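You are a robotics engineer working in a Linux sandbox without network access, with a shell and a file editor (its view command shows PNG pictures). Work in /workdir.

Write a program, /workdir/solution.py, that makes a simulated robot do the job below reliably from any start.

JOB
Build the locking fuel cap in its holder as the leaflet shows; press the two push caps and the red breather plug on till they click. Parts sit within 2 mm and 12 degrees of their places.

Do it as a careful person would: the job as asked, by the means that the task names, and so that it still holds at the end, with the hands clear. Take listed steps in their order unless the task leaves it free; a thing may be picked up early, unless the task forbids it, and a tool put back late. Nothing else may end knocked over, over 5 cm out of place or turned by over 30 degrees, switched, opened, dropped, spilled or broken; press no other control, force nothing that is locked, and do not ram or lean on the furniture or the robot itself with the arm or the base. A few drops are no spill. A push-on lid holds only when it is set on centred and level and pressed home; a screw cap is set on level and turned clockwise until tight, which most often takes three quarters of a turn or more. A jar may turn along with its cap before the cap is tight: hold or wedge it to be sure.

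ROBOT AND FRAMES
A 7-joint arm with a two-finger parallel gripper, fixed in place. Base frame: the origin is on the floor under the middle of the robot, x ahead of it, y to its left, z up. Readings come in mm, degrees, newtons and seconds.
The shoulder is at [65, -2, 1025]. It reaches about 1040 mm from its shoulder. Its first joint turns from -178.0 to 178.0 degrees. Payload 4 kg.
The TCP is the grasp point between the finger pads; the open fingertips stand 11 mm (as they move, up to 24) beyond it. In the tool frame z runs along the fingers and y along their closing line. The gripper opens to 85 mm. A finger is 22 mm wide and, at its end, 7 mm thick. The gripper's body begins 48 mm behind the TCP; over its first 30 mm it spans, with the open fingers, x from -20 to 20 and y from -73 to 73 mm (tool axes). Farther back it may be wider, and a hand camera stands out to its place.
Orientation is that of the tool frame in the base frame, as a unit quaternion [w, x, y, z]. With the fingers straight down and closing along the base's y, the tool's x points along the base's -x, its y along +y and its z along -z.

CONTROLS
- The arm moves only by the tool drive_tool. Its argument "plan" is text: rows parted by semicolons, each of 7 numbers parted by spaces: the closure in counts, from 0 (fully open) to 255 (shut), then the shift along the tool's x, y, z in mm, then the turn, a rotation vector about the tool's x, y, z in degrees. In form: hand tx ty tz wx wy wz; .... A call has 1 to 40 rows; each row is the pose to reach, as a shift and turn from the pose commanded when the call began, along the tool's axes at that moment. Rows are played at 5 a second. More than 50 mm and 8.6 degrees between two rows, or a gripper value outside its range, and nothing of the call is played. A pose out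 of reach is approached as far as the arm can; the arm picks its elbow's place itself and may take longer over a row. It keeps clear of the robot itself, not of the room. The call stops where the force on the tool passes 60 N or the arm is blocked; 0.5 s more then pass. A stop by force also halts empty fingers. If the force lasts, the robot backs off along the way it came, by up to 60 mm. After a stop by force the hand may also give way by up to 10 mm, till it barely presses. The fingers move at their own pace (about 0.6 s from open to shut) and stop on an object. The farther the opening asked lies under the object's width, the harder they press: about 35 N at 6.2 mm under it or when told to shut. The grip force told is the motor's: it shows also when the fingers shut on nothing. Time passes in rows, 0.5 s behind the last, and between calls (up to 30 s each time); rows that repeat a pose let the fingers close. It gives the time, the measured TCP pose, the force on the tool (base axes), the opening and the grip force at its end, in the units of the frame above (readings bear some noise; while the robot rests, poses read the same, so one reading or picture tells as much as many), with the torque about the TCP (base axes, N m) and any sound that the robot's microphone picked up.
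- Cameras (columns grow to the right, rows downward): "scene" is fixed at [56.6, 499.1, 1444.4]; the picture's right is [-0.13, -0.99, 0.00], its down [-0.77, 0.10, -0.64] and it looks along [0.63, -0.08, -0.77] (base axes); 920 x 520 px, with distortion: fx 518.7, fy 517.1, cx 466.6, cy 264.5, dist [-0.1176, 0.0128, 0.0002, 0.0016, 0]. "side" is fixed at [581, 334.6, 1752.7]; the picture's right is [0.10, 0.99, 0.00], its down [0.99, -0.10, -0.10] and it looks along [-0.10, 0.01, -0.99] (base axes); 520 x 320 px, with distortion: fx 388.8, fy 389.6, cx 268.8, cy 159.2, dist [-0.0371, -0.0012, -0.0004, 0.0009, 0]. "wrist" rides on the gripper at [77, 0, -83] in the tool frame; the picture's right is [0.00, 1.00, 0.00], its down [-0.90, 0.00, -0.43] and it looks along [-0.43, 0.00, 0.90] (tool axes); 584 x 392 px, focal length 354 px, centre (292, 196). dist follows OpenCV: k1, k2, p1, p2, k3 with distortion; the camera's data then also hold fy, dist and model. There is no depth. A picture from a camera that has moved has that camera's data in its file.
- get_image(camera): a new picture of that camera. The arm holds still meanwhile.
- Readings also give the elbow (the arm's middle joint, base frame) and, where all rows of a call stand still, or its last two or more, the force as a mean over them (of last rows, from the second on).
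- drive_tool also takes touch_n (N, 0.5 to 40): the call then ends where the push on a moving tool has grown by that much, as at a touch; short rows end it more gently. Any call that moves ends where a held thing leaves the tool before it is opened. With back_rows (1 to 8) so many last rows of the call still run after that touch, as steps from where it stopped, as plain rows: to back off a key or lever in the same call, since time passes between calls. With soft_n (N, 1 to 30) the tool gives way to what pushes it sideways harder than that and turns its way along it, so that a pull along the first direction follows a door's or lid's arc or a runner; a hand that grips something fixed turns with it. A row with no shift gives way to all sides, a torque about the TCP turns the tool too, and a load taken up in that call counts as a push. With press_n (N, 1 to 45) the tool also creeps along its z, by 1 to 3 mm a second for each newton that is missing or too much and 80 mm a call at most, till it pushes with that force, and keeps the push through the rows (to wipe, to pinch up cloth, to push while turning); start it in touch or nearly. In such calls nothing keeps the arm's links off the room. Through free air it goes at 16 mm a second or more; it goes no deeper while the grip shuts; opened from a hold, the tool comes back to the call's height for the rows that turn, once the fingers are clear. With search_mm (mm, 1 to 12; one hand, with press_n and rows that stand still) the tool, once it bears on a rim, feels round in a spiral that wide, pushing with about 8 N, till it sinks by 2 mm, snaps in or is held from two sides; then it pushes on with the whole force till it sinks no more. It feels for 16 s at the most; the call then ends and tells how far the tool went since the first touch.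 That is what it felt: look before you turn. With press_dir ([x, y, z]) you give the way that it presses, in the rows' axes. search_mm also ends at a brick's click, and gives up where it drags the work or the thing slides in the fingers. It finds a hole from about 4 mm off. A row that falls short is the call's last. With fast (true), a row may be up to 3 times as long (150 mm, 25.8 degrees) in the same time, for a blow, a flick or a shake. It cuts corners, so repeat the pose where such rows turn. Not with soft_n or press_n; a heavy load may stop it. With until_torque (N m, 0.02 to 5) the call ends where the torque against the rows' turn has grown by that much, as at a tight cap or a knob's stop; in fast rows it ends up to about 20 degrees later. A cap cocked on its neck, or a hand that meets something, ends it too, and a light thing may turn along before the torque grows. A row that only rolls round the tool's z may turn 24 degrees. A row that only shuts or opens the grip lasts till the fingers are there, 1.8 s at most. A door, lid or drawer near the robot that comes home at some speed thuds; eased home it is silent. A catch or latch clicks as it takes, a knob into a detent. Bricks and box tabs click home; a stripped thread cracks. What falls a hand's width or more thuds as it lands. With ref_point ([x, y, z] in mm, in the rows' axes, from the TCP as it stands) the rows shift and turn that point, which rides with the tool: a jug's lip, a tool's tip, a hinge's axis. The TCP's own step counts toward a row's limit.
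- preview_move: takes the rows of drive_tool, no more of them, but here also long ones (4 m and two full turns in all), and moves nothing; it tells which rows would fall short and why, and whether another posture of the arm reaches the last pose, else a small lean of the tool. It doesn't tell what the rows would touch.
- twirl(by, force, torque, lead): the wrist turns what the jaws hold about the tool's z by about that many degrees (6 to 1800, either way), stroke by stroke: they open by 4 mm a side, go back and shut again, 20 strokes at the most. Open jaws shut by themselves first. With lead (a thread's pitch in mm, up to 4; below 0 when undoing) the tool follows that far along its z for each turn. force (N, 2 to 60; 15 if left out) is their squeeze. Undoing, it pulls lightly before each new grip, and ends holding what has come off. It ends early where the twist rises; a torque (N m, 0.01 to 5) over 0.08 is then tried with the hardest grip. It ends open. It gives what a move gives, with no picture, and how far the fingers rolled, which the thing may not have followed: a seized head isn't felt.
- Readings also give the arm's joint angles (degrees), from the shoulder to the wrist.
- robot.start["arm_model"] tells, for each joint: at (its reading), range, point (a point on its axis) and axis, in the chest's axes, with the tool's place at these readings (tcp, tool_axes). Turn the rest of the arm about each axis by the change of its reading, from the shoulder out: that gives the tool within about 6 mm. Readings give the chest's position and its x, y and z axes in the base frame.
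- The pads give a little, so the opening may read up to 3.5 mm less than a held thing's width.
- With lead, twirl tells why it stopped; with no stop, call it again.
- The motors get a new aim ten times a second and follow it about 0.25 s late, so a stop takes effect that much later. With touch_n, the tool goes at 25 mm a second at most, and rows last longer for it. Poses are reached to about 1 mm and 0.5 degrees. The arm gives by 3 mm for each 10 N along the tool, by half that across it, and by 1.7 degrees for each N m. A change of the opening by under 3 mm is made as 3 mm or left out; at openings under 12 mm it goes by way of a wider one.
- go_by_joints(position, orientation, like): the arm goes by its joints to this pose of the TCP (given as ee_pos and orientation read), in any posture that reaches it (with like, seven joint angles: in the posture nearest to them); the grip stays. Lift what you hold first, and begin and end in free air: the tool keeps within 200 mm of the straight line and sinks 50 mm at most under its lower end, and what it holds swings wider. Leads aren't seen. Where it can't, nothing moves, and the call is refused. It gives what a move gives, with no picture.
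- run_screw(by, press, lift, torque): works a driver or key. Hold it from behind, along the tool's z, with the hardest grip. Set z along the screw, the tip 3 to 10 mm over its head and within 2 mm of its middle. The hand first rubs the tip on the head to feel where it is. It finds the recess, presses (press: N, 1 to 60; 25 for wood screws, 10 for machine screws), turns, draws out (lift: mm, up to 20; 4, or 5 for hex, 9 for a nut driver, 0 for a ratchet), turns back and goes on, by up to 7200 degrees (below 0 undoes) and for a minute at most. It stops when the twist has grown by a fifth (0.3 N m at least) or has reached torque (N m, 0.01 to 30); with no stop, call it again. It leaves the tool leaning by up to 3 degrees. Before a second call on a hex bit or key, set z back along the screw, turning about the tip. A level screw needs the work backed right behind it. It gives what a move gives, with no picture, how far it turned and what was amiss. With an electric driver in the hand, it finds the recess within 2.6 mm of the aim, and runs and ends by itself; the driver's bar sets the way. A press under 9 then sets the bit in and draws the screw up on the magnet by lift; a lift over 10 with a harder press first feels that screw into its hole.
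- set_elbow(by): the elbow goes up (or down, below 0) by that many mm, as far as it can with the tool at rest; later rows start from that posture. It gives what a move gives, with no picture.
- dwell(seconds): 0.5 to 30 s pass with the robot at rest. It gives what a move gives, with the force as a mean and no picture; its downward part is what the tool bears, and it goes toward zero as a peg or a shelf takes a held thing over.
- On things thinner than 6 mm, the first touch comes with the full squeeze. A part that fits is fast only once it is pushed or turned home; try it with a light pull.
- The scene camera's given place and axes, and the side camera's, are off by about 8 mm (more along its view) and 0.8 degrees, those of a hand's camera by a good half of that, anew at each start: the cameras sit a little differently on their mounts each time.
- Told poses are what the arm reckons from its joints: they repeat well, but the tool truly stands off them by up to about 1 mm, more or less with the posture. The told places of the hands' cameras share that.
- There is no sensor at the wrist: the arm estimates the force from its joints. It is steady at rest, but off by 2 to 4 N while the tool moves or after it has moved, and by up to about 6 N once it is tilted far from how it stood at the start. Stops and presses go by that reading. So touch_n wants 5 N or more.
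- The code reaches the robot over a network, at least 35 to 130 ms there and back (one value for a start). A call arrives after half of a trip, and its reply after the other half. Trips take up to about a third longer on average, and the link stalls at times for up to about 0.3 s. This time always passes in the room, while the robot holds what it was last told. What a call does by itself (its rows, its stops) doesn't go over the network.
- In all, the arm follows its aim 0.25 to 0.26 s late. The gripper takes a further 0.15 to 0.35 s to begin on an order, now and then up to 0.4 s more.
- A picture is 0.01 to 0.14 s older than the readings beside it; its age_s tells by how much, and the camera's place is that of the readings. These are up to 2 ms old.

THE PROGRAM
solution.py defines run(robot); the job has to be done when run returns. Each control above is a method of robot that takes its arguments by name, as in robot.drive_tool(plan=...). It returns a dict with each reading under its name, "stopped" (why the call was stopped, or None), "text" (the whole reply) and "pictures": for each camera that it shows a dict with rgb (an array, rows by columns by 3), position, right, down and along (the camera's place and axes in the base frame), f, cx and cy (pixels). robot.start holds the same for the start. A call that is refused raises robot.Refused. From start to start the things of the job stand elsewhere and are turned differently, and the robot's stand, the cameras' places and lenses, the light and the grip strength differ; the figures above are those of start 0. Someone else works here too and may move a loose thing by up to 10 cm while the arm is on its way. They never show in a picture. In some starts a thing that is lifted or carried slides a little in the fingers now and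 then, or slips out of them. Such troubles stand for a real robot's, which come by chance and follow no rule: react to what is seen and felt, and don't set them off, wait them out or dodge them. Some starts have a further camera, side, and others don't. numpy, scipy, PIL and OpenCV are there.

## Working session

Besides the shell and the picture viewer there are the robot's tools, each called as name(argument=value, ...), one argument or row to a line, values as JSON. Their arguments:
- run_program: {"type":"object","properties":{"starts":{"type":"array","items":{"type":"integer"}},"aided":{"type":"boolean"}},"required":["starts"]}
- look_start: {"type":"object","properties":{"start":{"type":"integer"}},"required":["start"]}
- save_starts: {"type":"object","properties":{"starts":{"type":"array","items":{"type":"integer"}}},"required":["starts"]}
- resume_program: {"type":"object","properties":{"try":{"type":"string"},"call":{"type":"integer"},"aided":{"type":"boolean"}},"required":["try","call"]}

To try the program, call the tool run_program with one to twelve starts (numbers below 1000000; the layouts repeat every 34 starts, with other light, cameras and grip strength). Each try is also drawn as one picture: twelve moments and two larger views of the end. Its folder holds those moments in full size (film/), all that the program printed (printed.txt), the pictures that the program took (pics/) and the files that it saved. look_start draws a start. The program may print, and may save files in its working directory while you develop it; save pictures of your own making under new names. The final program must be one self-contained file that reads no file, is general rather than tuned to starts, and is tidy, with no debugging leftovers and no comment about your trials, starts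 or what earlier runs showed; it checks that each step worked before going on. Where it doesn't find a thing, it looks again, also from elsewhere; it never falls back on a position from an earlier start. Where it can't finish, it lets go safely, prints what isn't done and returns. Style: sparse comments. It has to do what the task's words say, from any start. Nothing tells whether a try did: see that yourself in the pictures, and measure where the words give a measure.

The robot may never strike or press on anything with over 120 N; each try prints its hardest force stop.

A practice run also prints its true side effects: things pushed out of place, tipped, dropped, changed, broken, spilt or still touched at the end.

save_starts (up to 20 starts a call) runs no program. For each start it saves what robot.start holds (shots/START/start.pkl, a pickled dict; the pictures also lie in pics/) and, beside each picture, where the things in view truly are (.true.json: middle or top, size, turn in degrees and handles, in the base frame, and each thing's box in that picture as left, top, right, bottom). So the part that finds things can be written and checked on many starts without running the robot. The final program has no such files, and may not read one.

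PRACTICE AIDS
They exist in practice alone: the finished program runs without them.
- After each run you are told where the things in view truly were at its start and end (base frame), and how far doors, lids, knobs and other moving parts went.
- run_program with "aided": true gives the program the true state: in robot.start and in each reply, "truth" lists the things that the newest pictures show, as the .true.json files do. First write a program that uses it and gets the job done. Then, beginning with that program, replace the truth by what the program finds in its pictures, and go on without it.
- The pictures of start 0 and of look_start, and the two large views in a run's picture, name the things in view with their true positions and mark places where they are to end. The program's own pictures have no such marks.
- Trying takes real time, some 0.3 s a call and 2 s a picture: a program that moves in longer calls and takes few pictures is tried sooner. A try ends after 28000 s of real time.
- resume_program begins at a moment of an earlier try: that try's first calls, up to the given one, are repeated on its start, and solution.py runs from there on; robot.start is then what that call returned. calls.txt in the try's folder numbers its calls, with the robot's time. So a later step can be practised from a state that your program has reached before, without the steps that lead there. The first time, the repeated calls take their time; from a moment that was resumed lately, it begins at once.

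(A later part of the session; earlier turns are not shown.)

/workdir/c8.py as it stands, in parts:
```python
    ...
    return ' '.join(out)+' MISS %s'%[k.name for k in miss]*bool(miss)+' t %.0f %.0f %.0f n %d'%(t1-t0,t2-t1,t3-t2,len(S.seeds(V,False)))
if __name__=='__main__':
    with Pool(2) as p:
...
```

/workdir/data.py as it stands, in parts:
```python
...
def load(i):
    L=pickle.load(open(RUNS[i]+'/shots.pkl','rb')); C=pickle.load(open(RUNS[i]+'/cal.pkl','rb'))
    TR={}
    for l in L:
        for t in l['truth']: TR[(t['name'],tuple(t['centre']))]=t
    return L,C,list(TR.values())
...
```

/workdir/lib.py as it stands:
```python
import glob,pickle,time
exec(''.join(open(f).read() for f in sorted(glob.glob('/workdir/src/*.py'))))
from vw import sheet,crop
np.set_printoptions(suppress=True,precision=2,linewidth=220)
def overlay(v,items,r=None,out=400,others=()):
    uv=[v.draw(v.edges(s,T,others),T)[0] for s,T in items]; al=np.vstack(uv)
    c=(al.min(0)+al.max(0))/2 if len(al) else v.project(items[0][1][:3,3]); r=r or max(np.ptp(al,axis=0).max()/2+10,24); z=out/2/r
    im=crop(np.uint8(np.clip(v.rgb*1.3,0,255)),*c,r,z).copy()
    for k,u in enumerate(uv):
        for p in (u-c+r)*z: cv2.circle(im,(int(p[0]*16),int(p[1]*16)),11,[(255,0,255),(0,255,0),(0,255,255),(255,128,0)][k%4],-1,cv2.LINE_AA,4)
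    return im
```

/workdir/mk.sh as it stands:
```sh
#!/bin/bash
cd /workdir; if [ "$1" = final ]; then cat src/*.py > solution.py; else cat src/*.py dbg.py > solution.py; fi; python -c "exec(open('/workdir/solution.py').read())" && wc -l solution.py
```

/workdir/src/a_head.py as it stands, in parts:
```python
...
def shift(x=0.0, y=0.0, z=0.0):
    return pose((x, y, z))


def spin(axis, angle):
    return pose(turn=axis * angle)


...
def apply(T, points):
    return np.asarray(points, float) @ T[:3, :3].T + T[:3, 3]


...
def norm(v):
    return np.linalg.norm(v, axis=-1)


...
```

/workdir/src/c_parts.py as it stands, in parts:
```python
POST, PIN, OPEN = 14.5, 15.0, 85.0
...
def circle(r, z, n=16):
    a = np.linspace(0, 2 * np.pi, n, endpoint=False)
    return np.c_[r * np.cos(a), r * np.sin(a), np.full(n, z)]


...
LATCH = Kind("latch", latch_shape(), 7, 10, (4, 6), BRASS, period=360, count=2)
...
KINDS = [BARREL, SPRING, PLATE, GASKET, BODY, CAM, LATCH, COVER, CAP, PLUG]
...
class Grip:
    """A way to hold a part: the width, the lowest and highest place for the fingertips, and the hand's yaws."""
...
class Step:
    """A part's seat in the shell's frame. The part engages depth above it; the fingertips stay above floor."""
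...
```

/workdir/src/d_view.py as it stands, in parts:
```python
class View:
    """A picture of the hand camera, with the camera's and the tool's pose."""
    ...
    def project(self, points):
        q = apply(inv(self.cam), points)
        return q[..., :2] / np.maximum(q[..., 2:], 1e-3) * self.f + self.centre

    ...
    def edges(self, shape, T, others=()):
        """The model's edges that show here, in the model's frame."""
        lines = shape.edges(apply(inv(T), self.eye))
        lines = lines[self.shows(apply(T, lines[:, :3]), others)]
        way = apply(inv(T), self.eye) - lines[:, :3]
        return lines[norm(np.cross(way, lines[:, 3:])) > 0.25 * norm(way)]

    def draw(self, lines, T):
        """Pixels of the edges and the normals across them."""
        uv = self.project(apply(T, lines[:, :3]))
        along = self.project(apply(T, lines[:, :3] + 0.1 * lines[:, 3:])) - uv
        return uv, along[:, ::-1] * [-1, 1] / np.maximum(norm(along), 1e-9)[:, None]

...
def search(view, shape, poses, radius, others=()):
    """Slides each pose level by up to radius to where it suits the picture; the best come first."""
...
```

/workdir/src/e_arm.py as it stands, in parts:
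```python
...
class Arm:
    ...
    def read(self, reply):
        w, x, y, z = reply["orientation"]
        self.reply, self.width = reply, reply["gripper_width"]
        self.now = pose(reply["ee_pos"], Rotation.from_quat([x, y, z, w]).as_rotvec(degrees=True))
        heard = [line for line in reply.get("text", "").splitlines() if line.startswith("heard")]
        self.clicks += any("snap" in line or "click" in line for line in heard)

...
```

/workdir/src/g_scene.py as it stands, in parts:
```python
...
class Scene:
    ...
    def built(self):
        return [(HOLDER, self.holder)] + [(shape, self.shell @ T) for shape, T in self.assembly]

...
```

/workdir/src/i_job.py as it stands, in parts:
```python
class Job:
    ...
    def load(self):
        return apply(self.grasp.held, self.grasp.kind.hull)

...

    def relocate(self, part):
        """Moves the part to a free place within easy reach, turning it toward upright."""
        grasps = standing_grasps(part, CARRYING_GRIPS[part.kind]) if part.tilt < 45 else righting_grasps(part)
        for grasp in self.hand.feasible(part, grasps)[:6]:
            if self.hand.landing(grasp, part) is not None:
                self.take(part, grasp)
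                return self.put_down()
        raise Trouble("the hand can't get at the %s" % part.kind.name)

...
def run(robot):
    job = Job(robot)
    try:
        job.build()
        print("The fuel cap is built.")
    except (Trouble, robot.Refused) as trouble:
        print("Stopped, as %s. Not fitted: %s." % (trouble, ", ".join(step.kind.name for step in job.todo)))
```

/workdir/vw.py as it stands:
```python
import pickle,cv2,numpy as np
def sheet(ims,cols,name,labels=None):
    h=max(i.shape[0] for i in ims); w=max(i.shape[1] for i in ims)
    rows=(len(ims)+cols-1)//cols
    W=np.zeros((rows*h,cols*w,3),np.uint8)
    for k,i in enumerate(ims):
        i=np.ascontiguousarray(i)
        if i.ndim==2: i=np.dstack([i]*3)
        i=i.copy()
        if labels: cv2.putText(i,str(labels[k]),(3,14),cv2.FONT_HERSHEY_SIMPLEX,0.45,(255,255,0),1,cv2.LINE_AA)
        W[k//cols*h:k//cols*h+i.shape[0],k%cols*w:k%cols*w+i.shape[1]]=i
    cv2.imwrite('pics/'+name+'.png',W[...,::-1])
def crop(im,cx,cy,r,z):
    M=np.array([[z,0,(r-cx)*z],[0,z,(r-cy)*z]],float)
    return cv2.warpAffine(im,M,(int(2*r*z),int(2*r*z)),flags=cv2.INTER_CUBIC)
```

```bash
cd /workdir; cut -c1-190 runs/023_start0/log.txt
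```

```text
  28    37    measure_shell fit pic 12 q 0.75 d [0.04 0.11 0.  ] r [-0.   -0.   -0.12]
  28    37  set_up -> holder [557.29 359.05 740.04] yaw -44.9 fault [-4.53 -5.97  8.42] [-0.05  0.13 -0.28] flats 3 leaflet True loose [('plate', np.float64(0.98)), ('gasket', np.float64(0.9
  28    37  fit_part ======== barrel
  33    58    examine -> barrel 0.67 at [411.59 339.03 740.04] yaw 106 tilt 0 TRUE d[ 0.4 -0.   0.1] yaw -75.0 tilt 0 foot 740.0 pic 14
  33    58   take tilt 0 yaw -164 open 21 give 1.7 cost 4 swing 0 posture [241.52  40.51 -27.52]
  36    65    take fit pic 15 q 0.58 d [ 0.11  0.05 -0.  ] r [0.   0.   2.21]
  38    67    . {'touch_n': 8} z 785.5 F [0.2, -0.3, -1.8] w 21.6  
  39    67    take fit pic 16 q 0.55 d [-0.09  0.27 -0.  ] r [ 0.   0.  -1.7]
  41    70   take -> w 7.1 f 34.7
  42    70    measure_load fit pic 17 q 0.65 d [ 0.64  0.6  -0.  ] r [ 0.   -0.   -0.07]
  44    72      measure_load fit pic 18 q 0.46 d [-0.27  0.04 -0.  ] r [ 0.   -0.   -0.12]
  44    72      shell_in fit pic 18 q 0.81 d [-0.08  0.18  0.21] r [-0.    0.   -0.02]
  46    74      measure_load fit pic 19 q 0.39 d [ 0.04 -0.29  0.  ] r [ 0.   -0.   -0.09]
  46    74      shell_in fit pic 19 q 0.81 d [-0.05 -0.14  0.14] r [0.   0.   0.22]
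  48    75      measure_load fit pic 20 q 0.35 d [-0.04  0.11  0.  ] r [-0.   -0.    0.05]
  48    75      shell_in fit pic 20 q 0.80 d [ 0.1  -0.08  0.35] r [ 0.    0.   -0.03]
  49    76    align -> goal z 799.3 now-goal [-0.4  -0.44]
  50    79    . {'touch_n': 9} z 799.2 F [0.1, 0.8, 1.7] w 7.1  
  58    91     measure_shell fit pic 22 q 0.75 d [0.32 0.11 0.  ] r [-0.  -0.  -0.2]
  58    91    cands 0.47@0.1 0.43@1.5 0.16@6.3 0.00@9.2 0.04@12.6 0.00@14.6 -0.01@17.0 0.00@20.8 pic 22 TRUE d[-0.7  0.   0.1] yaw -45.0 tilt 0 foot 753.0
  58    91   check_seated -> d [0.4  0.1  0.08] r [-0.1   0.07  0.49] TRUE d[-0.7  0.   0.1] yaw -45.0 tilt 0 foot 753.0
  58    91  fit_part ======== spring
  63   101    examine -> spring 0.77 at [364.45 547.39 760.04] yaw -0 tilt 0 TRUE d[-0.5  0.6 -0. ] yaw -58.0 tilt 0 foot 760.0 pic 24
  63   101   take tilt 0 yaw -120 open 62 give 2.0 cost 3 swing 0 posture [105.1   59.71  -0.93]
  66   107    take fit pic 25 q 0.78 d [-0.1   0.33 -0.  ] r [ 0. -0.  0.]
  68   110    . {'touch_n': 8} z 781.6 F [-0.1, 0.9, 0.4] w 62.8  
  69   110    take fit pic 26 q 0.65 d [-0.17 -0.03  0.  ] r [ 0.  0. -0.]
  71   113   take -> w 48.3 f 34.8
  72   113    measure_load fit pic 27 q 0.55 d [ 0.18 -0.   -0.  ] r [ 0. -0. -0.]
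  74   116      measure_load fit pic 28 q 0.48 d [-0.06  0.07  0.  ] r [0. 0. 0.]
  74   116      shell_in fit pic 28 q 0.78 d [ 0.02 -0.02 -0.05] r [-0.    0.    0.08]
  76   118      measure_load fit pic 29 q 0.53 d [-0.12  0.    0.  ] r [0. 0. 0.]
  76   118      shell_in fit pic 29 q 0.73 d [0.24 0.23 0.05] r [-0.    0.    0.31]
  78   119      measure_load fit pic 30 q 0.54 d [-0.04 -0.04  0.  ] r [0. 0. 0.]
  78   119      shell_in fit pic 30 q 0.73 d [ 0.01 -0.    0.11] r [-0.    0.    0.27]
  80   120      measure_load fit pic 31 q 0.54 d [-0.07 -0.04  0.  ] r [0. 0. 0.]
  80   120      shell_in fit pic 31 q 0.72 d [-0.02 -0.09  0.06] r [-0.   0.   0.3]
  81   121    align -> goal z 775.8 now-goal [ 0.11 -0.01]
  82   123    . {'touch_n': 9} z 782.6 F [1.1, 0.4, 0.3] w 48.3  
  90   133     measure_shell fit pic 33 q 0.72 d [0.01 0.01 0.  ] r [-0.   -0.   -0.27]
  90   133    cands 0.83@-0.8 0.78@1.2 0.60@5.8 0.48@8.9 0.50@11.5 pic 33 TRUE d[ 0.3  0.  -0.1] yaw -87.0 tilt 0 foot 753.0
  90   133   check_seated -> d [-0.01 -0.3  -0.78] r [-0.65  0.75  0.  ] TRUE d[ 0.3  0.  -0.1] yaw -87.0 tilt 0 foot 753.0
  90   133  fit_part ======== plate
  95   143    examine -> plate 0.98 at [414.41 465.25 760.05] yaw -0 tilt 0 TRUE d[ 0.6  0.7 -0.2] yaw -58.0 tilt 0 foot 760.0 pic 35
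  95   143   take tilt 0 yaw -120 open 74 give 0.3 cost 9 swing 0 posture [146.73  52.67   7.29]
  98   148    take fit pic 36 q 0.97 d [ 0.18  0.14 -0.  ] r [ 0. -0. -0.]
 100   151    . {'touch_n': 8} z 779.2 F [-0.1, 0.2, 0.2] w 74.3  
 101   151    take fit pic 37 q 0.96 d [ 0.22 -0.25  0.  ] r [0. 0. 0.]
 103   154   take -> w 59.1 f 34.8
 104   154    measure_load fit pic 38 q 0.91 d [-0.53 -0.17  0.  ] r [-0.  0. -0.]
 106   157      measure_load fit pic 39 q 0.90 d [ 0.17 -0.16  0.  ] r [0. 0. 0.]
 106   157      shell_in fit pic 39 q 0.75 d [0.   0.04 0.26] r [-0.    0.    0.26]
 108   159      measure_load fit pic 40 q 0.81 d [0.07 0.08 0.  ] r [0. 0. 0.]
 108   159      shell_in fit pic 40 q 0.75 d [-0.08  0.03  0.13] r [0. 0. 0.]
 109   161    align -> goal z 778.3 now-goal [ 0.72 -0.29]
 110   163    . {'touch_n': 9} z 779.9 F [-0.2, 0.3, 0.5] w 59.1  
 118   174     measure_shell fit pic 42 q 0.74 d [ 0.02 -0.01  0.  ] r [-0.  -0.  -0.2]
 118   174    cands 0.94@0.3 0.85@2.0 0.73@4.6 pic 42 TRUE d[ 0.3  0.1 -0.2] yaw -73.0 tilt 0 foot 759.0
 118   174   check_seated -> d [ 0.42 -0.11  0.3 ] r [-0.36 -0.2  -0.  ] TRUE d[ 0.3  0.1 -0.2] yaw -73.0 tilt 0 foot 759.0
 118   174  fit_part ======== gasket
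 123   184    examine -> gasket 0.91 at [282.61 496.99 760.04] yaw -0 tilt 0 TRUE d[-0.6  0.  -0.7] yaw -58.0 tilt 0 foot 760.0 pic 44
 123   184   take tilt 0 yaw -105 open 72 give 1.0 cost 12 swing 0 posture [186.68  46.95   9.11]
 126   190    take fit pic 45 q 0.92 d [-0.14  0.06 -0.  ] r [ 0. -0.  0.]
 128   192    . {'touch_n': 8} z 778.9 F [-0.6, 2.1, 0.0] w 72.5  
 129   192    take fit pic 46 q 0.90 d [-0.12  0.11 -0.  ] r [ 0. -0. -0.]
 131   195   take -> w 58.4 f 0.2
 132   195    measure_load fit pic 47 q 0.06 d [-0.06  0.06 -0.  ] r [-0.  0. -0.]
 132   195    TROUBLE the gasket has moved in the fingers pic 47
 132   195  recover 
 133   197   put_down 
 135   202    . {'touch_n': 7} z 759.5 F [-1.6, -0.3, 4.1] w 58.4  
 138   206   put_down -> gasket 0.00 at [409.92 328.75 740.44] yaw 45 tilt 0 TRUE d[-126.9  168.3   18.9] yaw -58.0 tilt 0 foot 760.0
 138   206  fit_part ======== gasket
 143   213    examine -> gasket 0.00 at [409.92 328.75 740.04] yaw 0 tilt 0 TRUE d[-126.9  168.3   19.3] yaw -58.0 tilt 0 foot 760.0 pic 49
 143   213    search_for ('gasket', 0)
 148   219    search_for -> ['gasket 0.97 at [282.4  495.9  760.04] yaw 0 tilt 0 TRUE d[ 0.6  1.1 -0.7] yaw -58.0 tilt 0 foot 760.0']
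 153   227    examine -> gasket 0.92 at [282.9  496.63 760.04] yaw 0 tilt 0 TRUE d[ 0.1  0.4 -0.7] yaw -58.0 tilt 0 foot 760.0 pic 53
 153   227   take tilt 0 yaw -120 open 72 give 1.0 cost 12 swing 0 posture [186.9   46.92  -5.84]
 156   233    take fit pic 54 q 0.93 d [0.06 0.13 0.  ] r [0. 0. 0.]
 158   236    . {'touch_n': 8} z 779.0 F [-0.2, 0.1, -0.4] w 72.5  
 159   236    take fit pic 55 q 0.91 d [ 0.03  0.03 -0.  ] r [-0. -0.  0.]
 161   239   take -> w 57.5 f 0.0
 162   239    measure_load fit pic 56 q 0.81 d [-0.15 -0.34 -0.  ] r [-0. -0. -0.]
 164   242      measure_load fit pic 57 q 0.75 d [ 0.02  0.02 -0.  ] r [-0. -0. -0.]
 164   242      shell_in fit pic 57 q 0.80 d [-0.01 -0.18 -0.03] r [-0.    0.    0.19]
 166   244      measure_load fit pic 58 q 0.79 d [ 0.03 -0.01 -0.  ] r [-0. -0. -0.]
 166   244      shell_in fit pic 58 q 0.75 d [0.06 0.03 0.01] r [ 0.   -0.    0.23]
 167   245    align -> goal z 780.7 now-goal [-0.07  0.37]
 168   246    . {'touch_n': 9} z 780.6 F [-0.3, -0.4, 2.1] w 57.5  
 176   258     measure_shell fit pic 60 q 0.73 d [-0.19  0.01  0.01] r [-0.   0.   0.4]
 176   258    cands 0.67@0.7 0.87@4.4 0.71@5.7 pic 60 TRUE d[ 0.4 -0.1  4. ] yaw -89.0 tilt 0 foot 765.0
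 176   258   check_seated -> d [ 0.72 -0.6   4.36] r [-0.24 -0.04 -0.  ] TRUE d[ 0.4 -0.1  4. ] yaw -89.0 tilt 0 foot 765.0
 176   258   press home z 787.5
 179   263    . {'touch_n': 8} z 791.1 F [-1.6, -0.4, 6.3] w 47.6  
 180   266    . {'press_n': 18} z 787.2 F [-2.3, -1.2, 15.5] w 47.6  
 181   267    . {} z 799.3 F [0.2, 0.0, -0.5] w 46.0 stopped in row 4: the held thing left the tool; the commanded pose is now the measured one ['stopped in row 4: the held thing left the to
 184   273    . {'touch_n': 8} z 788.2 F [-0.9, 0.1, 2.4] w 46.0  
 185   275    . {'press_n': 18} z 787.5 F [-4.0, -2.8, 17.6] w 47.1  
 192   285     measure_shell fit pic 62 q 0.75 d [ 0.19 -0.4   0.01] r [-0.   -0.   -0.16]
 192   285    cands 0.88@0.2 0.80@1.3 0.54@6.4 pic 62 TRUE d[0.6 0.3 0. ] yaw -89.0 tilt 0 foot 761.0
 192   285   check_seated -> d [ 0.52 -0.09  0.22] r [-0.25  0.07 -0.  ] TRUE d[0.6 0.3 0. ] yaw -89.0 tilt 0 foot 761.0
 192   285  fit_part ======== body
 197   296    examine -> body 0.67 at [502.72 573.23 740.04] yaw 22 tilt 0 TRUE d[ 0.3 -0.2  0.3] yaw 21.0 tilt 0 foot 740.0 pic 64
 197   296   take tilt 5 yaw -128 open 56 give 2.0 cost 10 swing 0 posture [35.53 68.17 -0.72]
 200   303    take fit pic 65 q 0.72 d [ 0.01 -0.31  0.  ] r [-0.   -0.   -0.16]
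 202   306    . {'touch_n': 8} z 764.5 F [0.4, 0.5, 0.3] w 55.9  
 203   306    take fit pic 66 q 0.80 d [-0.27  0.1   0.  ] r [-0.    0.   -0.01]
 205   309   take -> w 42.1 f 34.7
 206   309    measure_load fit pic 67 q 0.69 d [ 0.24 -0.26  0.  ] r [-0.   -0.    0.15]
 208   314      measure_load fit pic 68 q 0.68 d [ 0.02 -0.01  0.  ] r [-0.    0.   -0.09]
 208   314      shell_in fit pic 68 q 0.83 d [-0.02 -0.08  0.28] r [-0.   -0.    0.04]
 210   315      measure_load fit pic 69 q 0.68 d [ 0.01 -0.01  0.  ] r [-0.    0.   -0.01]
 210   315      shell_in fit pic 69 q 0.83 d [0.02 0.06 0.21] r [-0.   -0.    0.06]
 211   316    align -> goal z 791.6 now-goal [ 0.58 -0.07]
 212   320    . {'touch_n': 9} z 791.5 F [0.4, 0.9, 2.1] w 42.1  
 220   334     measure_shell fit pic 71 q 0.77 d [-0.35 -0.29  0.  ] r [-0.   -0.    0.43]
 220   334    cands 0.72@0.2 0.69@0.6 0.19@6.2 0.14@8.7 0.11@11.0 0.03@14.6 -0.01@18.0 0.03@21.0 0.02@24.1 0.03@26.9 pic 71 TRUE d[0.  0.3 0.3] yaw 135.0 tilt 0 foot 767.0
 220   334   check_seated -> d [-0.12  0.17  0.2 ] r [0.17 0.11 0.03] TRUE d[0.  0.3 0.3] yaw 135.0 tilt 0 foot 767.0
 220   334  fit_part ======== cam
 225   343    examine -> cam 0.79 at [601.77 266.37 740.04] yaw 168 tilt 0 TRUE d[ 0.2  0.6 -0. ] yaw -11.0 tilt 0 foot 740.0 pic 73
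 225   343   take tilt 0 yaw -102 open 27 give 1.0 cost 5 swing 0 posture [128.94  54.57  51.71]
 228   350    take fit pic 74 q 0.82 d [-0.09  0.16  0.  ] r [0.   0.   0.91]
 230   354    . {'touch_n': 8} z 769.2 F [0.0, 0.7, 1.5] w 27.1  
 231   354    take fit pic 75 q 0.83 d [-0.2  -0.12  0.  ] r [0.   0.   0.27]
 233   356   take -> w 13.1 f 35.0
 234   356    measure_load fit pic 76 q 0.68 d [-0.31 -0.27  0.  ] r [ 0.    0.   -0.06]
 236   359      measure_load fit pic 77 q 0.65 d [-0.07  0.    0.  ] r [ 0.    0.   -0.11]
 236   359      shell_in fit pic 77 q 0.77 d [0.11 0.09 0.21] r [-0.   -0.   -0.14]
 238   360      measure_load fit pic 78 q 0.65 d [ 0.   -0.01  0.  ] r [ 0.    0.   -0.24]
 238   360      shell_in fit pic 78 q 0.78 d [ 0.08 -0.12  0.24] r [-0.   -0.   -0.21]
 239   361    align -> goal z 803.9 now-goal [-0.29 -0.13]
 240   362    . {'touch_n': 9} z 807.3 F [0.4, 1.4, 1.4] w 13.1  
 248   374     measure_shell fit pic 80 q 0.77 d [ 0.07 -0.03  0.01] r [-0.  -0.   0.1]
 248   374    cands 0.76@0.3 0.76@0.3 0.19@6.8 0.22@10.0 pic 80 TRUE d[ 0.3  0.2 -0.1] yaw -44.0 tilt 0 foot 774.0
 248   374   check_seated -> d [0.   0.24 0.26] r [ 0.65 -1.06 -0.43] TRUE d[ 0.3  0.2 -0.1] yaw -44.0 tilt 0 foot 774.0
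 248   374  fit_part ======== latch
 253   382    examine -> latch 0.87 at [715.79 199.11 752.04] yaw -50 tilt 0 TRUE d[-0.2 -0.4 -0. ] yaw -50.0 tilt 0 foot 752.0 pic 82
 253   382   take tilt 0 yaw 130 open 28 give 1.5 cost 4 swing 0 posture [ 45.07  72.01 -66.43]
 256   387    take fit pic 83 q 0.90 d [ 0.3  -0.03 -0.  ] r [-0.  0.  0.]
 258   390    . {'touch_n': 8} z 780.2 F [-0.1, 0.8, 0.4] w 28.1  
 259   390    take fit pic 84 q 0.87 d [-0.54  0.13  0.  ] r [-0.   -0.   -0.27]
 261   393   take -> w 14.0 f 35.2
 262   393    measure_load fit pic 85 q 0.83 d [-0.48 -0.42 -0.  ] r [ 0.   -0.    0.02]
 264   396      measure_load fit pic 86 q 0.79 d [-0.02  0.09 -0.  ] r [ 0.   -0.   -0.28]
 264   396      shell_in fit pic 86 q 0.82 d [ 0.14 -0.01  0.09] r [ 0.   -0.    0.04]
 266   397      measure_load fit pic 87 q 0.80 d [0.06 0.   0.  ] r [ 0.   -0.   -0.07]
 266   397      shell_in fit pic 87 q 0.80 d [0.1  0.18 0.2 ] r [ 0.   -0.    0.04]
 267   398    align -> goal z 803.6 now-goal [-0.11  0.56]
 268   400    . {'touch_n': 9} z 803.2 F [0.1, -0.4, 1.4] w 14.0  
 276   413     measure_shell fit pic 89 q 0.76 d [0.11 0.13 0.01] r [-0.   -0.    0.01]
 276   413    cands 0.82@0.3 0.43@3.2 0.33@5.6 pic 89 TRUE d[ 0.6  0.7 -0.1] yaw -44.0 tilt 0 foot 774.0
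 276   413   check_seated -> d [0.35 0.73 0.29] r [ 0.53 -0.18  0.28] TRUE d[ 0.6  0.7 -0.1] yaw -44.0 tilt 0 foot 774.0
 276   413  fit_part ======== latch
 281   422    examine -> latch 0.89 at [746.65 149.74 752.04] yaw -64 tilt 0 TRUE d[ 0.4  0.3 -0. ] yaw -64.0 tilt 0 foot 752.0 pic 91
 281   422   take tilt 0 yaw -64 open 28 give 1.5 cost 7 swing 0 posture [ 28.36  76.81 103.86]
 284   426    take fit pic 92 q 0.90 d [0.19 0.09 0.  ] r [-0.   -0.    0.28]
 286   429    . {'touch_n': 8} z 780.7 F [-0.2, -0.6, 1.3] w 27.6  
 287   429    take fit pic 93 q 0.92 d [0.22 0.27 0.  ] r [ 0.   -0.    0.07]
 289   432   take -> w 14.0 f 35.0
 290   432    measure_load fit pic 94 q 0.89 d [-0.41  0.26 -0.  ] r [ 0.    0.   -0.24]
 292   437      measure_load fit pic 95 q 0.76 d [0.05 0.02 0.  ] r [-0.    0.    0.39]
 292   437      shell_in fit pic 95 q 0.79 d [-0.13 -0.14  0.18] r [ 0.   -0.   -0.08]
 294   439      measure_load fit pic 96 q 0.82 d [-0.11 -0.01  0.  ] r [ 0.    0.   -0.28]
 294   439      shell_in fit pic 96 q 0.81 d [ 0.03 -0.06  0.1 ] r [ 0.   -0.   -0.01]
 295   440    align -> goal z 802.9 now-goal [-0.42 -0.25]
 296   442    . {'touch_n': 9} z 812.4 F [-0.4, -0.1, 2.0] w 14.0 stopped in row 6: the force on the tool changed by as much as was asked; the commanded pose now lies on the row's line, as f
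 297   459    . {'press_n': 10, 'search_mm': 2} z 810.0 F [0.1, 2.0, 8.2] w 14.0  ['the tool went since the first touch: [-0.3, 0.6, -2.1]']
 300   461      measure_load fit pic 97 q 0.65 d [0.4  0.01 0.  ] r [ 0.    0.   -0.34]
 300   461      shell_in fit pic 97 q 0.77 d [0.18 0.27 0.04] r [-0.    0.   -0.24]
 302   462      measure_load fit pic 98 q 0.72 d [-0.01 -0.01  0.  ] r [0.   0.   0.05]
 302   462      shell_in fit pic 98 q 0.78 d [-0.03  0.2   0.03] r [-0.    0.   -0.18]
 303   463    align -> goal z 802.9 now-goal [0.43 0.27]
 304   465    . {'touch_n': 9} z 810.6 F [-0.4, 1.2, 1.5] w 14.0 stopped in row 7: the force on the tool changed by as much as was asked; the commanded pose now lies on the row's line, as fa
 305   483    . {'press_n': 10, 'search_mm': 2} z 809.6 F [1.5, 1.5, 7.3] w 14.0  ['the tool went since the first touch: [-0.9, 0.7, -0.6]']
 308   485      measure_load fit pic 99 q 0.68 d [ 0.12 -0.05  0.  ] r [-0.    0.    0.34]
 308   485      shell_in fit pic 99 q 0.76 d [0.22 0.41 0.14] r [-0.   -0.   -0.23]
 310   486      measure_load fit pic 100 q 0.72 d [0.04 0.   0.  ] r [-0.    0.    0.09]
 310   486      shell_in fit pic 100 q 0.78 d [0.05 0.32 0.21] r [-0.   -0.   -0.14]
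 311   487    align -> goal z 803.0 now-goal [-0.3  -0.02]
 312   489    . {'touch_n': 9} z 810.4 F [0.0, 1.5, 2.2] w 14.0 stopped in row 7: the force on the tool changed by as much as was asked; the commanded pose now lies on the row's line, as far
 313   506    . {'press_n': 10, 'search_mm': 2} z 809.9 F [-2.9, 4.3, 7.4] w 14.0  ['the tool went since the first touch: [0.0, 0.1, -0.2]']
 314   508    TROUBLE the latch doesn't go in pic 100
 314   508  recover 
 315   510   put_down 
 317   515    . {'touch_n': 7} z 769.4 F [0.8, 0.5, 0.1] w 14.0 stopped in row 8: the force on the tool changed by as much as was asked; the commanded pose now lies on the row's line, as far
 320   519   put_down -> latch 0.00 at [548.52 235.01 740.64] yaw -165 tilt 0 TRUE d[ 23.7 112.5  33.4] yaw -46.0 tilt 0 foot 774.0
 320   519  fit_part ======== latch
 325   526    examine -> latch 0.85 at [549.56 235.22 740.04] yaw -165 tilt 0 TRUE d[-0.4  0.4 -0. ] yaw -165.0 tilt 0 foot 740.0 pic 102
 325   526   take tilt 0 yaw -165 open 28 give 1.5 cost 3 swing 0 posture [193.26  44.93 -10.39]
 328   532    take fit pic 103 q 0.90 d [-0.03 -0.05 -0.  ] r [ 0.   -0.   -0.06]
 330   535    . {'touch_n': 8} z 768.9 F [0.6, 0.3, 1.3] w 28.1  
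 331   535    take fit pic 104 q 0.93 d [0.06 0.03 0.  ] r [-0.    0.   -0.31]
 333   538   take -> w 14.0 f 35.1
 334   538    measure_load fit pic 105 q 0.87 d [ 0.05  0.35 -0.  ] r [-0.    0.    0.71]
 336   540      measure_load fit pic 106 q 0.75 d [ 0.05 -0.03  0.  ] r [-0.   -0.   -0.09]
 336   540      shell_in fit pic 106 q 0.77 d [0.   0.16 0.04] r [-0.    0.   -0.12]
 338   542      measure_load fit pic 107 q 0.83 d [-0.09 -0.01  0.  ] r [-0.    0.    0.05]
 338   542      shell_in fit pic 107 q 0.77 d [-0.07  0.37 -0.  ] r [-0.   0.  -0.2]
 339   543    align -> goal z 803.4 now-goal [-0.26  0.26]
 340   545    . {'touch_n': 9} z 803.4 F [0.0, 1.7, 2.9] w 14.0  
 348   558     measure_shell fit pic 109 q 0.75 d [0.21 0.41 0.01] r [-0.   -0.   -1.13]
 348   558    cands 0.71@0.2 0.34@3.0 0.30@6.1 pic 109 TRUE d[ 0.4 -0.  -0.1] yaw 135.0 tilt 0 foot 774.0
 348   558   check_seated -> d [-0.11 -0.18  0.2 ] r [0.57 0.15 0.84] TRUE d[ 0.4 -0.  -0.1] yaw 135.0 tilt 0 foot 774.0
 348   558  fit_part ======== cover
 353   568    examine -> cover 0.91 at [748.54 248.9  760.05] yaw 133 tilt 0 TRUE d[-0.5  0.1 -0.2] yaw -48.0 tilt 0 foot 760.0 pic 111
 353   568   take tilt 5 yaw -152 open 56 give 2.3 cost 15 swing 0 posture [26.23 72.43  8.37]
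 356   575    take fit pic 112 q 0.95 d [0.03 0.44 0.  ] r [ 0.   -0.   -0.66]
 358   578    . {'touch_n': 8} z 780.0 F [-0.6, 1.2, 0.3] w 55.9  
 359   578    take fit pic 113 q 0.95 d [-0.18 -0.09  0.  ] r [ 0.   -0.    0.06]
 361   581   take -> w 41.6 f 34.9
 362   581    measure_load fit pic 114 q 0.86 d [-0.13  0.52  0.  ] r [ 0.   0.  -0.6]
 364   583      measure_load fit pic 115 q 0.88 d [ 0.   -0.05  0.  ] r [ 0.    0.   -0.06]
 364   583      shell_in fit pic 115 q 0.79 d [-0.03  0.17  0.07] r [-0.  0.  0.]
 366   584      measure_load fit pic 116 q 0.88 d [-0.02  0.02  0.  ] r [0.   0.   0.03]
 366   584      shell_in fit pic 116 q 0.78 d [0.16 0.01 0.  ] r [-0.    0.   -0.01]
 367   585    align -> goal z 805.2 now-goal [-0.39  0.18]
 368   587    . {'touch_n': 9} z 807.4 F [0.0, 0.4, 0.1] w 41.6  
 376   598     measure_shell fit pic 118 q 0.76 d [-0.04  0.01  0.01] r [-0.   -0.    0.02]
 376   598    cands 0.83@0.5 0.51@2.8 0.43@4.4 0.14@8.5 pic 118 TRUE d[0.4 0.2 0.3] yaw -46.0 tilt 0 foot 785.0
 376   598   check_seated -> d [-0.47  0.12  0.46] r [0.04 0.28 0.45] TRUE d[0.4 0.2 0.3] yaw -46.0 tilt 0 foot 785.0
 376   598  fit_part ======== cap
 381   607    examine -> cap 0.89 at [486.37 268.67 740.04] yaw 0 tilt 0 TRUE d[-0.4  0.3  0.2] yaw 7.0 tilt 0 foot 740.0 pic 120
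 381   607   take tilt 0 yaw -150 open 26 give 1.5 cost 4 swing 0 posture [228.56  39.9   -2.23]
 384   613    take fit pic 121 q 0.86 d [-0.28 -0.25 -0.  ] r [ 0.  0. -0.]
 386   616    . {'touch_n': 8} z 765.8 F [0.5, 1.0, 0.8] w 25.5  
 387   616    take fit pic 122 q 0.82 d [ 0.03  0.22 -0.  ] r [-0.  0. -0.]
 389   619   take -> w 11.3 f 34.9
 390   619    measure_load fit pic 123 q 0.38 d [-0.24 -0.29 -0.  ] r [ 0.  0. -0.]
 392   621      measure_load fit pic 124 q 0.58 d [ 0.1  -0.38 -0.  ] r [-0.  0.  0.]
 392   621      shell_in fit pic 124 q 0.79 d [0.04 0.08 0.3 ] r [ 0.  -0.  -0.1]
 394   622      measure_load fit pic 125 q 0.56 d [-0.04 -0.09 -0.  ] r [-0.  0.  0.]
 394   622      shell_in fit pic 125 q 0.80 d [0.03 0.1  0.3 ] r [ 0.   -0.    0.05]
 395   623    align -> goal z 813.7 now-goal [-0.09 -0.57]
 396   625    . {'touch_n': 9} z 815.1 F [-2.1, -0.6, 6.1] w 11.3  
 404   636     measure_shell fit pic 127 q 0.77 d [-0.09  0.02  0.01] r [-0.   -0.   -0.05]
 404   636    cands 0.84@1.9 0.84@2.0 0.37@4.6 pic 127 TRUE d[-0.   0.   1.3] yaw 21.0 tilt 0 foot 789.0
 404   636   check_seated -> d [0.21 0.09 1.93] r [ 0.45 -0.29  0.  ] TRUE d[-0.   0.   1.3] yaw 21.0 tilt 0 foot 789.0
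 404   636   press home z 820.3
 407   642    . {'touch_n': 8} z 821.9 F [0.3, -0.4, 4.1] w 0.0  
 408   644    . {'press_n': 18} z 820.2 F [-2.2, -3.1, 17.7] w 0.0  ['heard: snap']
 415   655     measure_shell fit pic 129 q 0.76 d [-0.14  0.2   0.01] r [-0.   -0.   -0.24]
 415   655    cands 0.89@0.7 0.84@1.1 0.28@5.7 pic 129 TRUE d[-0.1 -0.2  0.3] yaw 21.0 tilt 0 foot 787.0
 415   655   check_seated -> d [-0.04  0.01  0.68] r [0.11 0.14 0.  ] TRUE d[-0.1 -0.2  0.3] yaw 21.0 tilt 0 foot 787.0
 415   655  fit_part ======== cap
 420   665    examine -> cap 0.89 at [491.52 317.52 740.04] yaw -0 tilt 0 TRUE d[-0.5  0.5  0.2] yaw 162.0 tilt 0 foot 740.0 pic 131
 420   665   take tilt 0 yaw -135 open 26 give 1.5 cost 3 swing 0 posture [196.91  44.16   8.64]
 423   671    take fit pic 132 q 0.86 d [-0.18 -0.29 -0.  ] r [ 0.  0. -0.]
 425   673    . {'touch_n': 8} z 766.4 F [-0.6, -0.1, 2.0] w 26.0  
 426   673    take fit pic 133 q 0.77 d [-0.18  0.12  0.  ] r [ 0.  0. -0.]
 428   676   take -> w 11.3 f 35.0
 429   676    measure_load fit pic 134 q 0.47 d [-0.13 -0.4  -0.  ] r [ 0.  0. -0.]
 431   678      measure_load fit pic 135 q 0.45 d [ 0.01 -0.17 -0.  ] r [-0.  0.  0.]
 431   678      shell_in fit pic 135 q 0.79 d [0.08 0.14 0.41] r [ 0.   -0.    0.03]
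 433   679      measure_load fit pic 136 q 0.49 d [ 0.03  0.04 -0.  ] r [-0.  0.  0.]
 433   679      shell_in fit pic 136 q 0.79 d [0.1  0.21 0.42] r [ 0.   -0.    0.01]
 434   680    align -> goal z 814.0 now-goal [ 0.14 -0.61]
 435   682    . {'touch_n': 9} z 815.4 F [-1.7, -0.5, 7.0] w 11.3  
 443   693     measure_shell fit pic 138 q 0.77 d [-0.04  0.02  0.01] r [ 0.   -0.    0.06]
 443   693    cands 0.86@1.9 0.82@2.3 0.42@4.8 pic 138 TRUE d[-0.1 -0.2  1.3] yaw 160.0 tilt 0 foot 789.0
 443   693   check_seated -> d [-0.05 -0.17  1.93] r [0.91 0.71 0.  ] TRUE d[-0.1 -0.2  1.3] yaw 160.0 tilt 0 foot 789.0
 443   693   press home z 820.4
 446   700    . {'touch_n': 8} z 821.8 F [-1.1, -0.4, 4.7] w 0.0  
 447   702    . {'press_n': 18} z 821.3 F [-5.5, -3.1, 17.8] w 0.0  
 448   704    . {'press_n': 30} z 820.2 F [-9.2, -5.6, 29.3] w 0.0  ['heard: snap']
 455   716     measure_shell fit pic 140 q 0.76 d [-0.08  0.01  0.01] r [ 0.   -0.    0.03]
 455   716    cands 0.86@0.8 0.83@1.2 0.20@6.5 pic 140 TRUE d[-0.1 -0.2  0.3] yaw 160.0 tilt 0 foot 787.0
 455   716   check_seated -> d [-0.27 -0.3   0.8 ] r [0.74 1.06 0.  ] TRUE d[-0.1 -0.2  0.3] yaw 160.0 tilt 0 foot 787.0
 455   716  fit_part ======== plug
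 460   725    examine -> plug 0.91 at [571.29 457.96 740.04] yaw -0 tilt 0 TRUE d[-0.3  0.  -0. ] yaw 97.0 tilt 0 foot 740.0 pic 142
 460   725   take tilt 0 yaw -150 open 28 give 2.5 cost 4 swing 0 posture [ 46.64  70.57 -11.86]
 463   731    take fit pic 143 q 0.91 d [ 0.16 -0.06  0.  ] r [-0.  0.  0.]
 465   734    . {'touch_n': 8} z 767.5 F [1.0, 1.1, 1.4] w 27.6  
 466   734    take fit pic 144 q 0.89 d [-0.08 -0.2   0.  ] r [-0.  0.  0.]
 468   737   take -> w 13.6 f 35.1
 469   737    measure_load fit pic 145 q 0.74 d [-0.16 -0.39 -0.  ] r [ 0.  0. -0.]
 471   739      measure_load fit pic 146 q 0.70 d [-0.04 -0.01 -0.  ] r [0. 0. 0.]
 471   739      shell_in fit pic 146 q 0.81 d [-0.17  0.38  0.23] r [-0.   -0.   -0.01]
 473   740      measure_load fit pic 147 q 0.62 d [ 0.02 -0.01  0.  ] r [ 0.  0. -0.]
 473   740      shell_in fit pic 147 q 0.79 d [0.09 0.26 0.4 ] r [-0.   -0.   -0.04]
 474   741    align -> goal z 813.8 now-goal [-0.   -0.37]
 475   743    . {'touch_n': 9} z 814.2 F [-0.2, -0.2, 2.5] w 13.6  
 476   760    . {'press_n': 10, 'search_mm': 2} z 814.1 F [-2.6, 1.3, 8.8] w 13.6  ['the tool went since the first touch: [0.2, -0.7, -0.1]']
 484   772     measure_shell fit pic 149 q 0.79 d [ 0.16 -0.02  0.01] r [-0.   -0.    0.56]
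 484   772    cands 0.89@1.5 0.89@1.5 pic 149 TRUE d[0.2 0.2 0.8] yaw 110.0 tilt 0 foot 785.0
 484   772   check_seated -> d [-0.19 -0.36  1.5 ] r [-0.2   0.73  0.  ] TRUE d[0.2 0.2 0.8] yaw 110.0 tilt 0 foot 785.0
 484   772   press home z 820.1
 487   777    . {'touch_n': 8} z 821.3 F [-0.1, -0.1, 3.5] w 0.0  
 488   780    . {'press_n': 18} z 819.8 F [-5.3, -3.4, 18.6] w 0.0  ['heard: snap']
 495   791     measure_shell fit pic 151 q 0.79 d [-0.05  0.05  0.01] r [-0.   -0.    0.08]
 495   791    cands 0.89@0.3 0.88@0.3 pic 151 TRUE d[ 0.2  0.1 -0.3] yaw 110.0 tilt 0 foot 784.0
 495   791   check_seated -> d [-0.14 -0.2   0.26] r [-0.01  0.49  0.  ] TRUE d[ 0.2  0.1 -0.3] yaw 110.0 tilt 0 foot 784.0
 495   791  END
```

View /workdir/runs/023_start0/film.png

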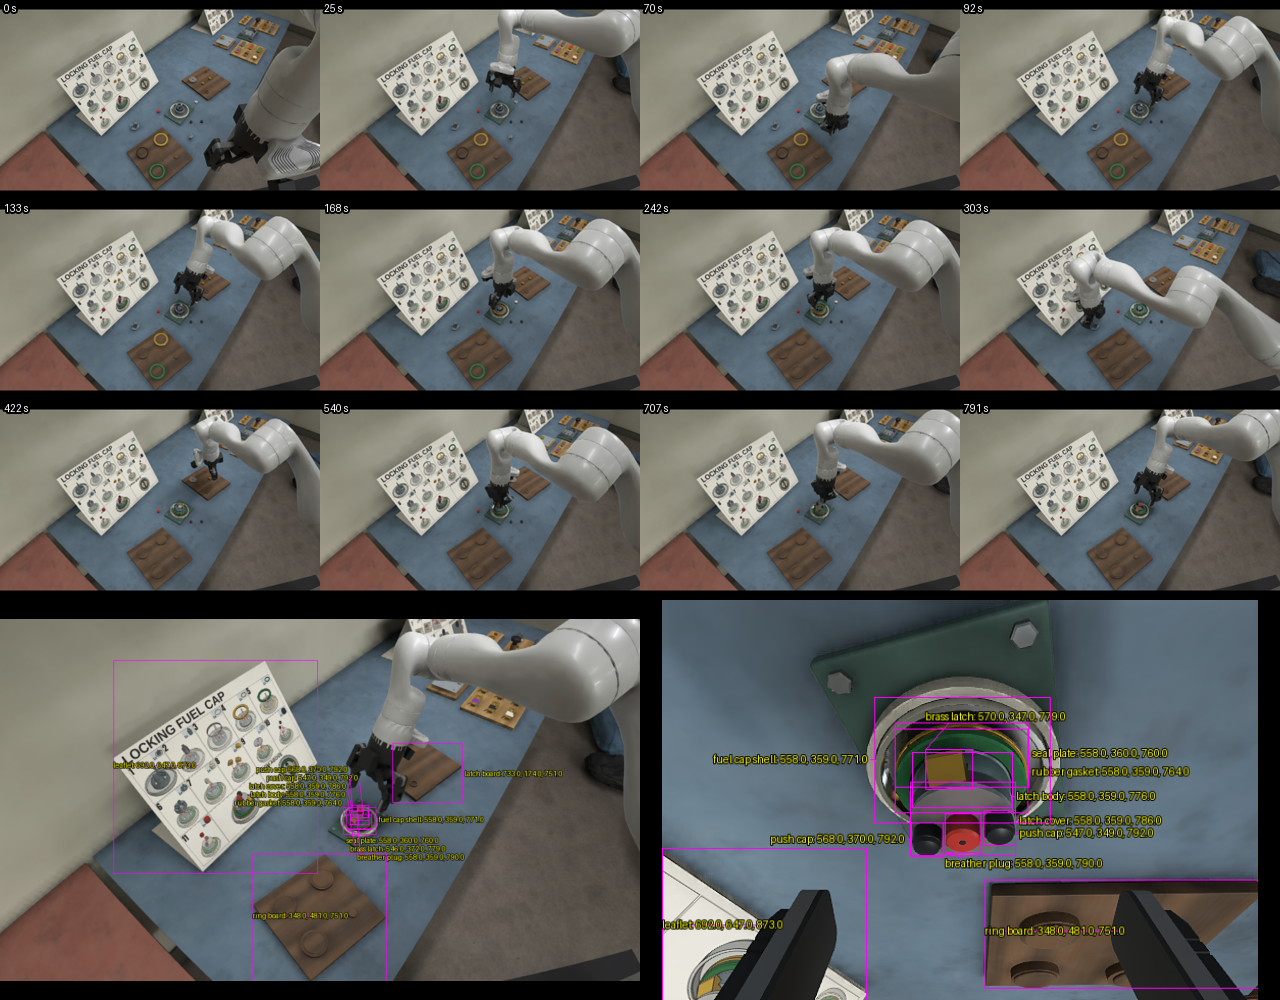

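```bash
cd /workdir; cat > rl.py <<'E'
from lib import *
import sys
KN={k.name:k for k in KINDS}
def rdir(run,start=None):
    return sorted(glob.glob('/workdir/runs/%03d_start%s'%(int(run),'*' if start is None else start)))[0]
def shots(run,start=None): return pickle.load(open(rdir(run,start)+'/shots.pkl','rb'))
def mk(l):
    l=dict(l,rgb=cv2.imdecode(l['jpg'],1)); v=View(l,l['w']); v.cam=l['cam']; v.tool=l['tool']; return v
if __name__=='__main__':
    # rl.py run start idx,idx [radius] [o]
    L=shots(sys.argv[1],sys.argv[2]); r=int(sys.argv[4]) if len(sys.argv)>4 else 0; ims=[]; idx=[]
    for q in sys.argv[3].split(','): idx+=list(range(int(q.split('-')[0]),int(q.split('-')[-1])+1))
    for i in idx:
        l=L[i]; v=mk(l); im=np.uint8(np.clip(v.rgb*1.2,0,255))
        if not r: ims.append(cv2.resize(im,None,fx=.7,fy=.7,interpolation=cv2.INTER_AREA)); continue
        c=(292,196) if 'check' in l['tag'] or 'locate' in l['tag'] else (292,255)
        if l['held'] is not None:
            k=KN[l['kind']]; c=v.project(apply(v.tool@l['held'],k.middle))
        im=crop(im,*c,r,160/r).copy()
        if l['held'] is not None and len(sys.argv)>5:
            T=v.tool@l['held']
            for p in (v.draw(v.edges(k.shape,T),T)[0]-c+r)*160/r: cv2.circle(im,(int(p[0]*16),int(p[1]*16)),11,(255,0,255),-1,cv2.LINE_AA,4)
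        ims.append(im)
    sheet(ims,min(len(ims),4 if r else 3),'a',['%d %s'%(i,L[i]['tag'].split('/')[-1]) for i in idx])
E
python rl.py 23 0 96,97,100,107 50 o
```

```text
(no output)
```

View /workdir/pics/a.png

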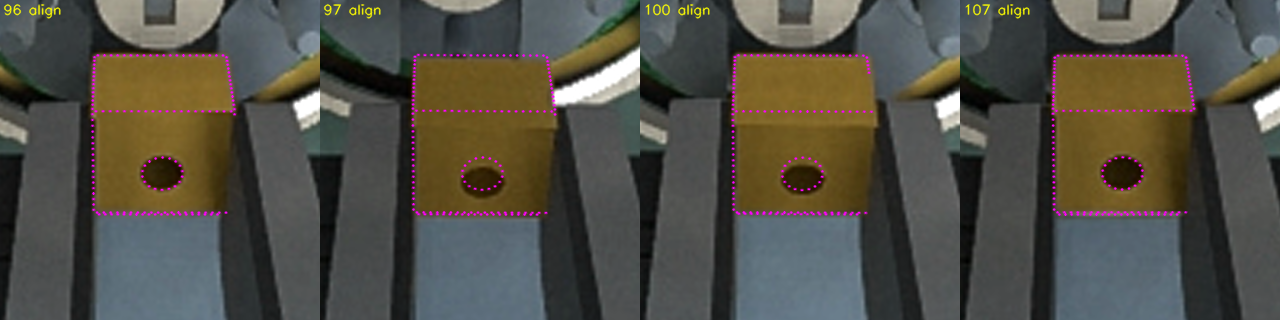

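```bash
cd /workdir; cat > ed.py <<'E'
def sub(f,a,b):
    f='/workdir/'+(f if f.endswith('.py') else [g for g in __import__('glob').glob('src/%s_*.py'%f,root_dir='/workdir')][0])
    s=open(f).read(); assert s.count(a)==1,(f,a,s.count(a)); open(f,'w').write(s.replace(a,b))
E
python - <<'E'
from ed import sub
sub('i','(0.4, 0.7, 1.1, 2.5)','(0.7, 1.0, 0.7, 2.5)')
sub('c','Grip(14, 5, 6.5, offset=4, tilt=0)','Grip(14, 5, 6.5, offset=3, tilt=0)')
sub('c','Step(LATCH, shift(PIN, 0, 26)','Step(LATCH, shift(PIN + 0.3, 0, 26)')
sub('c','spin(Z, 180) @ shift(PIN, 0, 26)','spin(Z, 180) @ shift(PIN + 0.3, 0, 26)')
sub('i','- arm.aim[2, 3]), 2, touch_n=9)','- arm.aim[2, 3]), 1.2, touch_n=7)')
sub('i','if agreement < 0.3 or norm((T - prior)','if agreement < 0.22 or norm((T - prior)')
E
cat > sm.py <<'E'
import glob,sys,re
# compact summary: sm.py firstrun [lastrun]
a=int(sys.argv[1]); b=int(sys.argv[2]) if len(sys.argv)>2 else a
for d in sorted(glob.glob('runs/*_start*'),key=lambda d:(int(d[5:8]),int(d.split('start')[1]))):
    if not a<=int(d[5:8])<=b: continue
    try: L=open(d+'/log.txt').read().split('\n')
    except FileNotFoundError: continue
    out=[]; cur=''
    for l in L:
        t=l[11:].strip()
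        if t.startswith('fit_part'):
            k=t.split()[-1]
            out.append('|'+k if k!=cur else ';'); cur=k
        elif t.startswith('set_up'): out.append('z'+t.split(']')[0].split()[-1]+' n%d'%t.count('np.float'))
        elif t.startswith('TROUBLE'): out.append(' <'+t[12:].replace('the '+cur+' ','').replace(cur+' ','')+' @'+l[:4].strip()+'>')
        elif t.startswith('relocate'): out.append(' RELOC')
        elif t.startswith('search_for ('): out.append(' SRCH'+t[-2])
        elif 'search_mm' in t: out.append(' sp' if cur!='plug' else '')
        elif t.startswith('examine'):
            m=re.search(r'(\S+) at .* tilt (\d+) TRUE d\[(.*)\] yaw \S+ tilt (\d+)',t); q=float(t.split()[3])
            if m:
                dd=max(abs(float(x)) for x in m.group(3).split())
                if q<.55 or dd>1.6 or abs(int(m.group(2))-int(m.group(4)))>5 or int(m.group(4))>3: out.append(' ex(%.2f d%.0f t%s/%s)'%(q,dd,m.group(2),m.group(4)))
            elif q<.55: out.append(' ex(%.2f)'%q)
        elif t.startswith('. ') and ('thud' in t or 'left the tool' in t and cur!='gasket' or 'reach' in t or ('stopped' in t and 'as was asked' not in t and 'left the tool' not in t)):
            out.append(' ['+('thud' if 'thud' in t else 'left' if 'left the tool' in t else t[t.index('w ')+7:][:60])+' @'+l[:4].strip()+']')
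        elif 'Traceback' in t: out.append(' CRASH')
    s=re.sub(r'\|\w+(?=\||$)','',''.join(out))
    print(d[5:],L[-2][:10].split(),s,'=>',open(d+'/printed.txt').read().strip().split('\n')[-1][:90].replace('The fuel cap is built.','OK'))
E
python sm.py 23; ./mk.sh
```

```text
023_start0 ['495', '791'] z740.04 n12|gasket <has moved in the fingers pic 47 @132>; ex(0.00 d168 t0/0) SRCH0|latch; sp sp sp <doesn't go in pic 100 @314>;|cap; => OK
1518 solution.py
```

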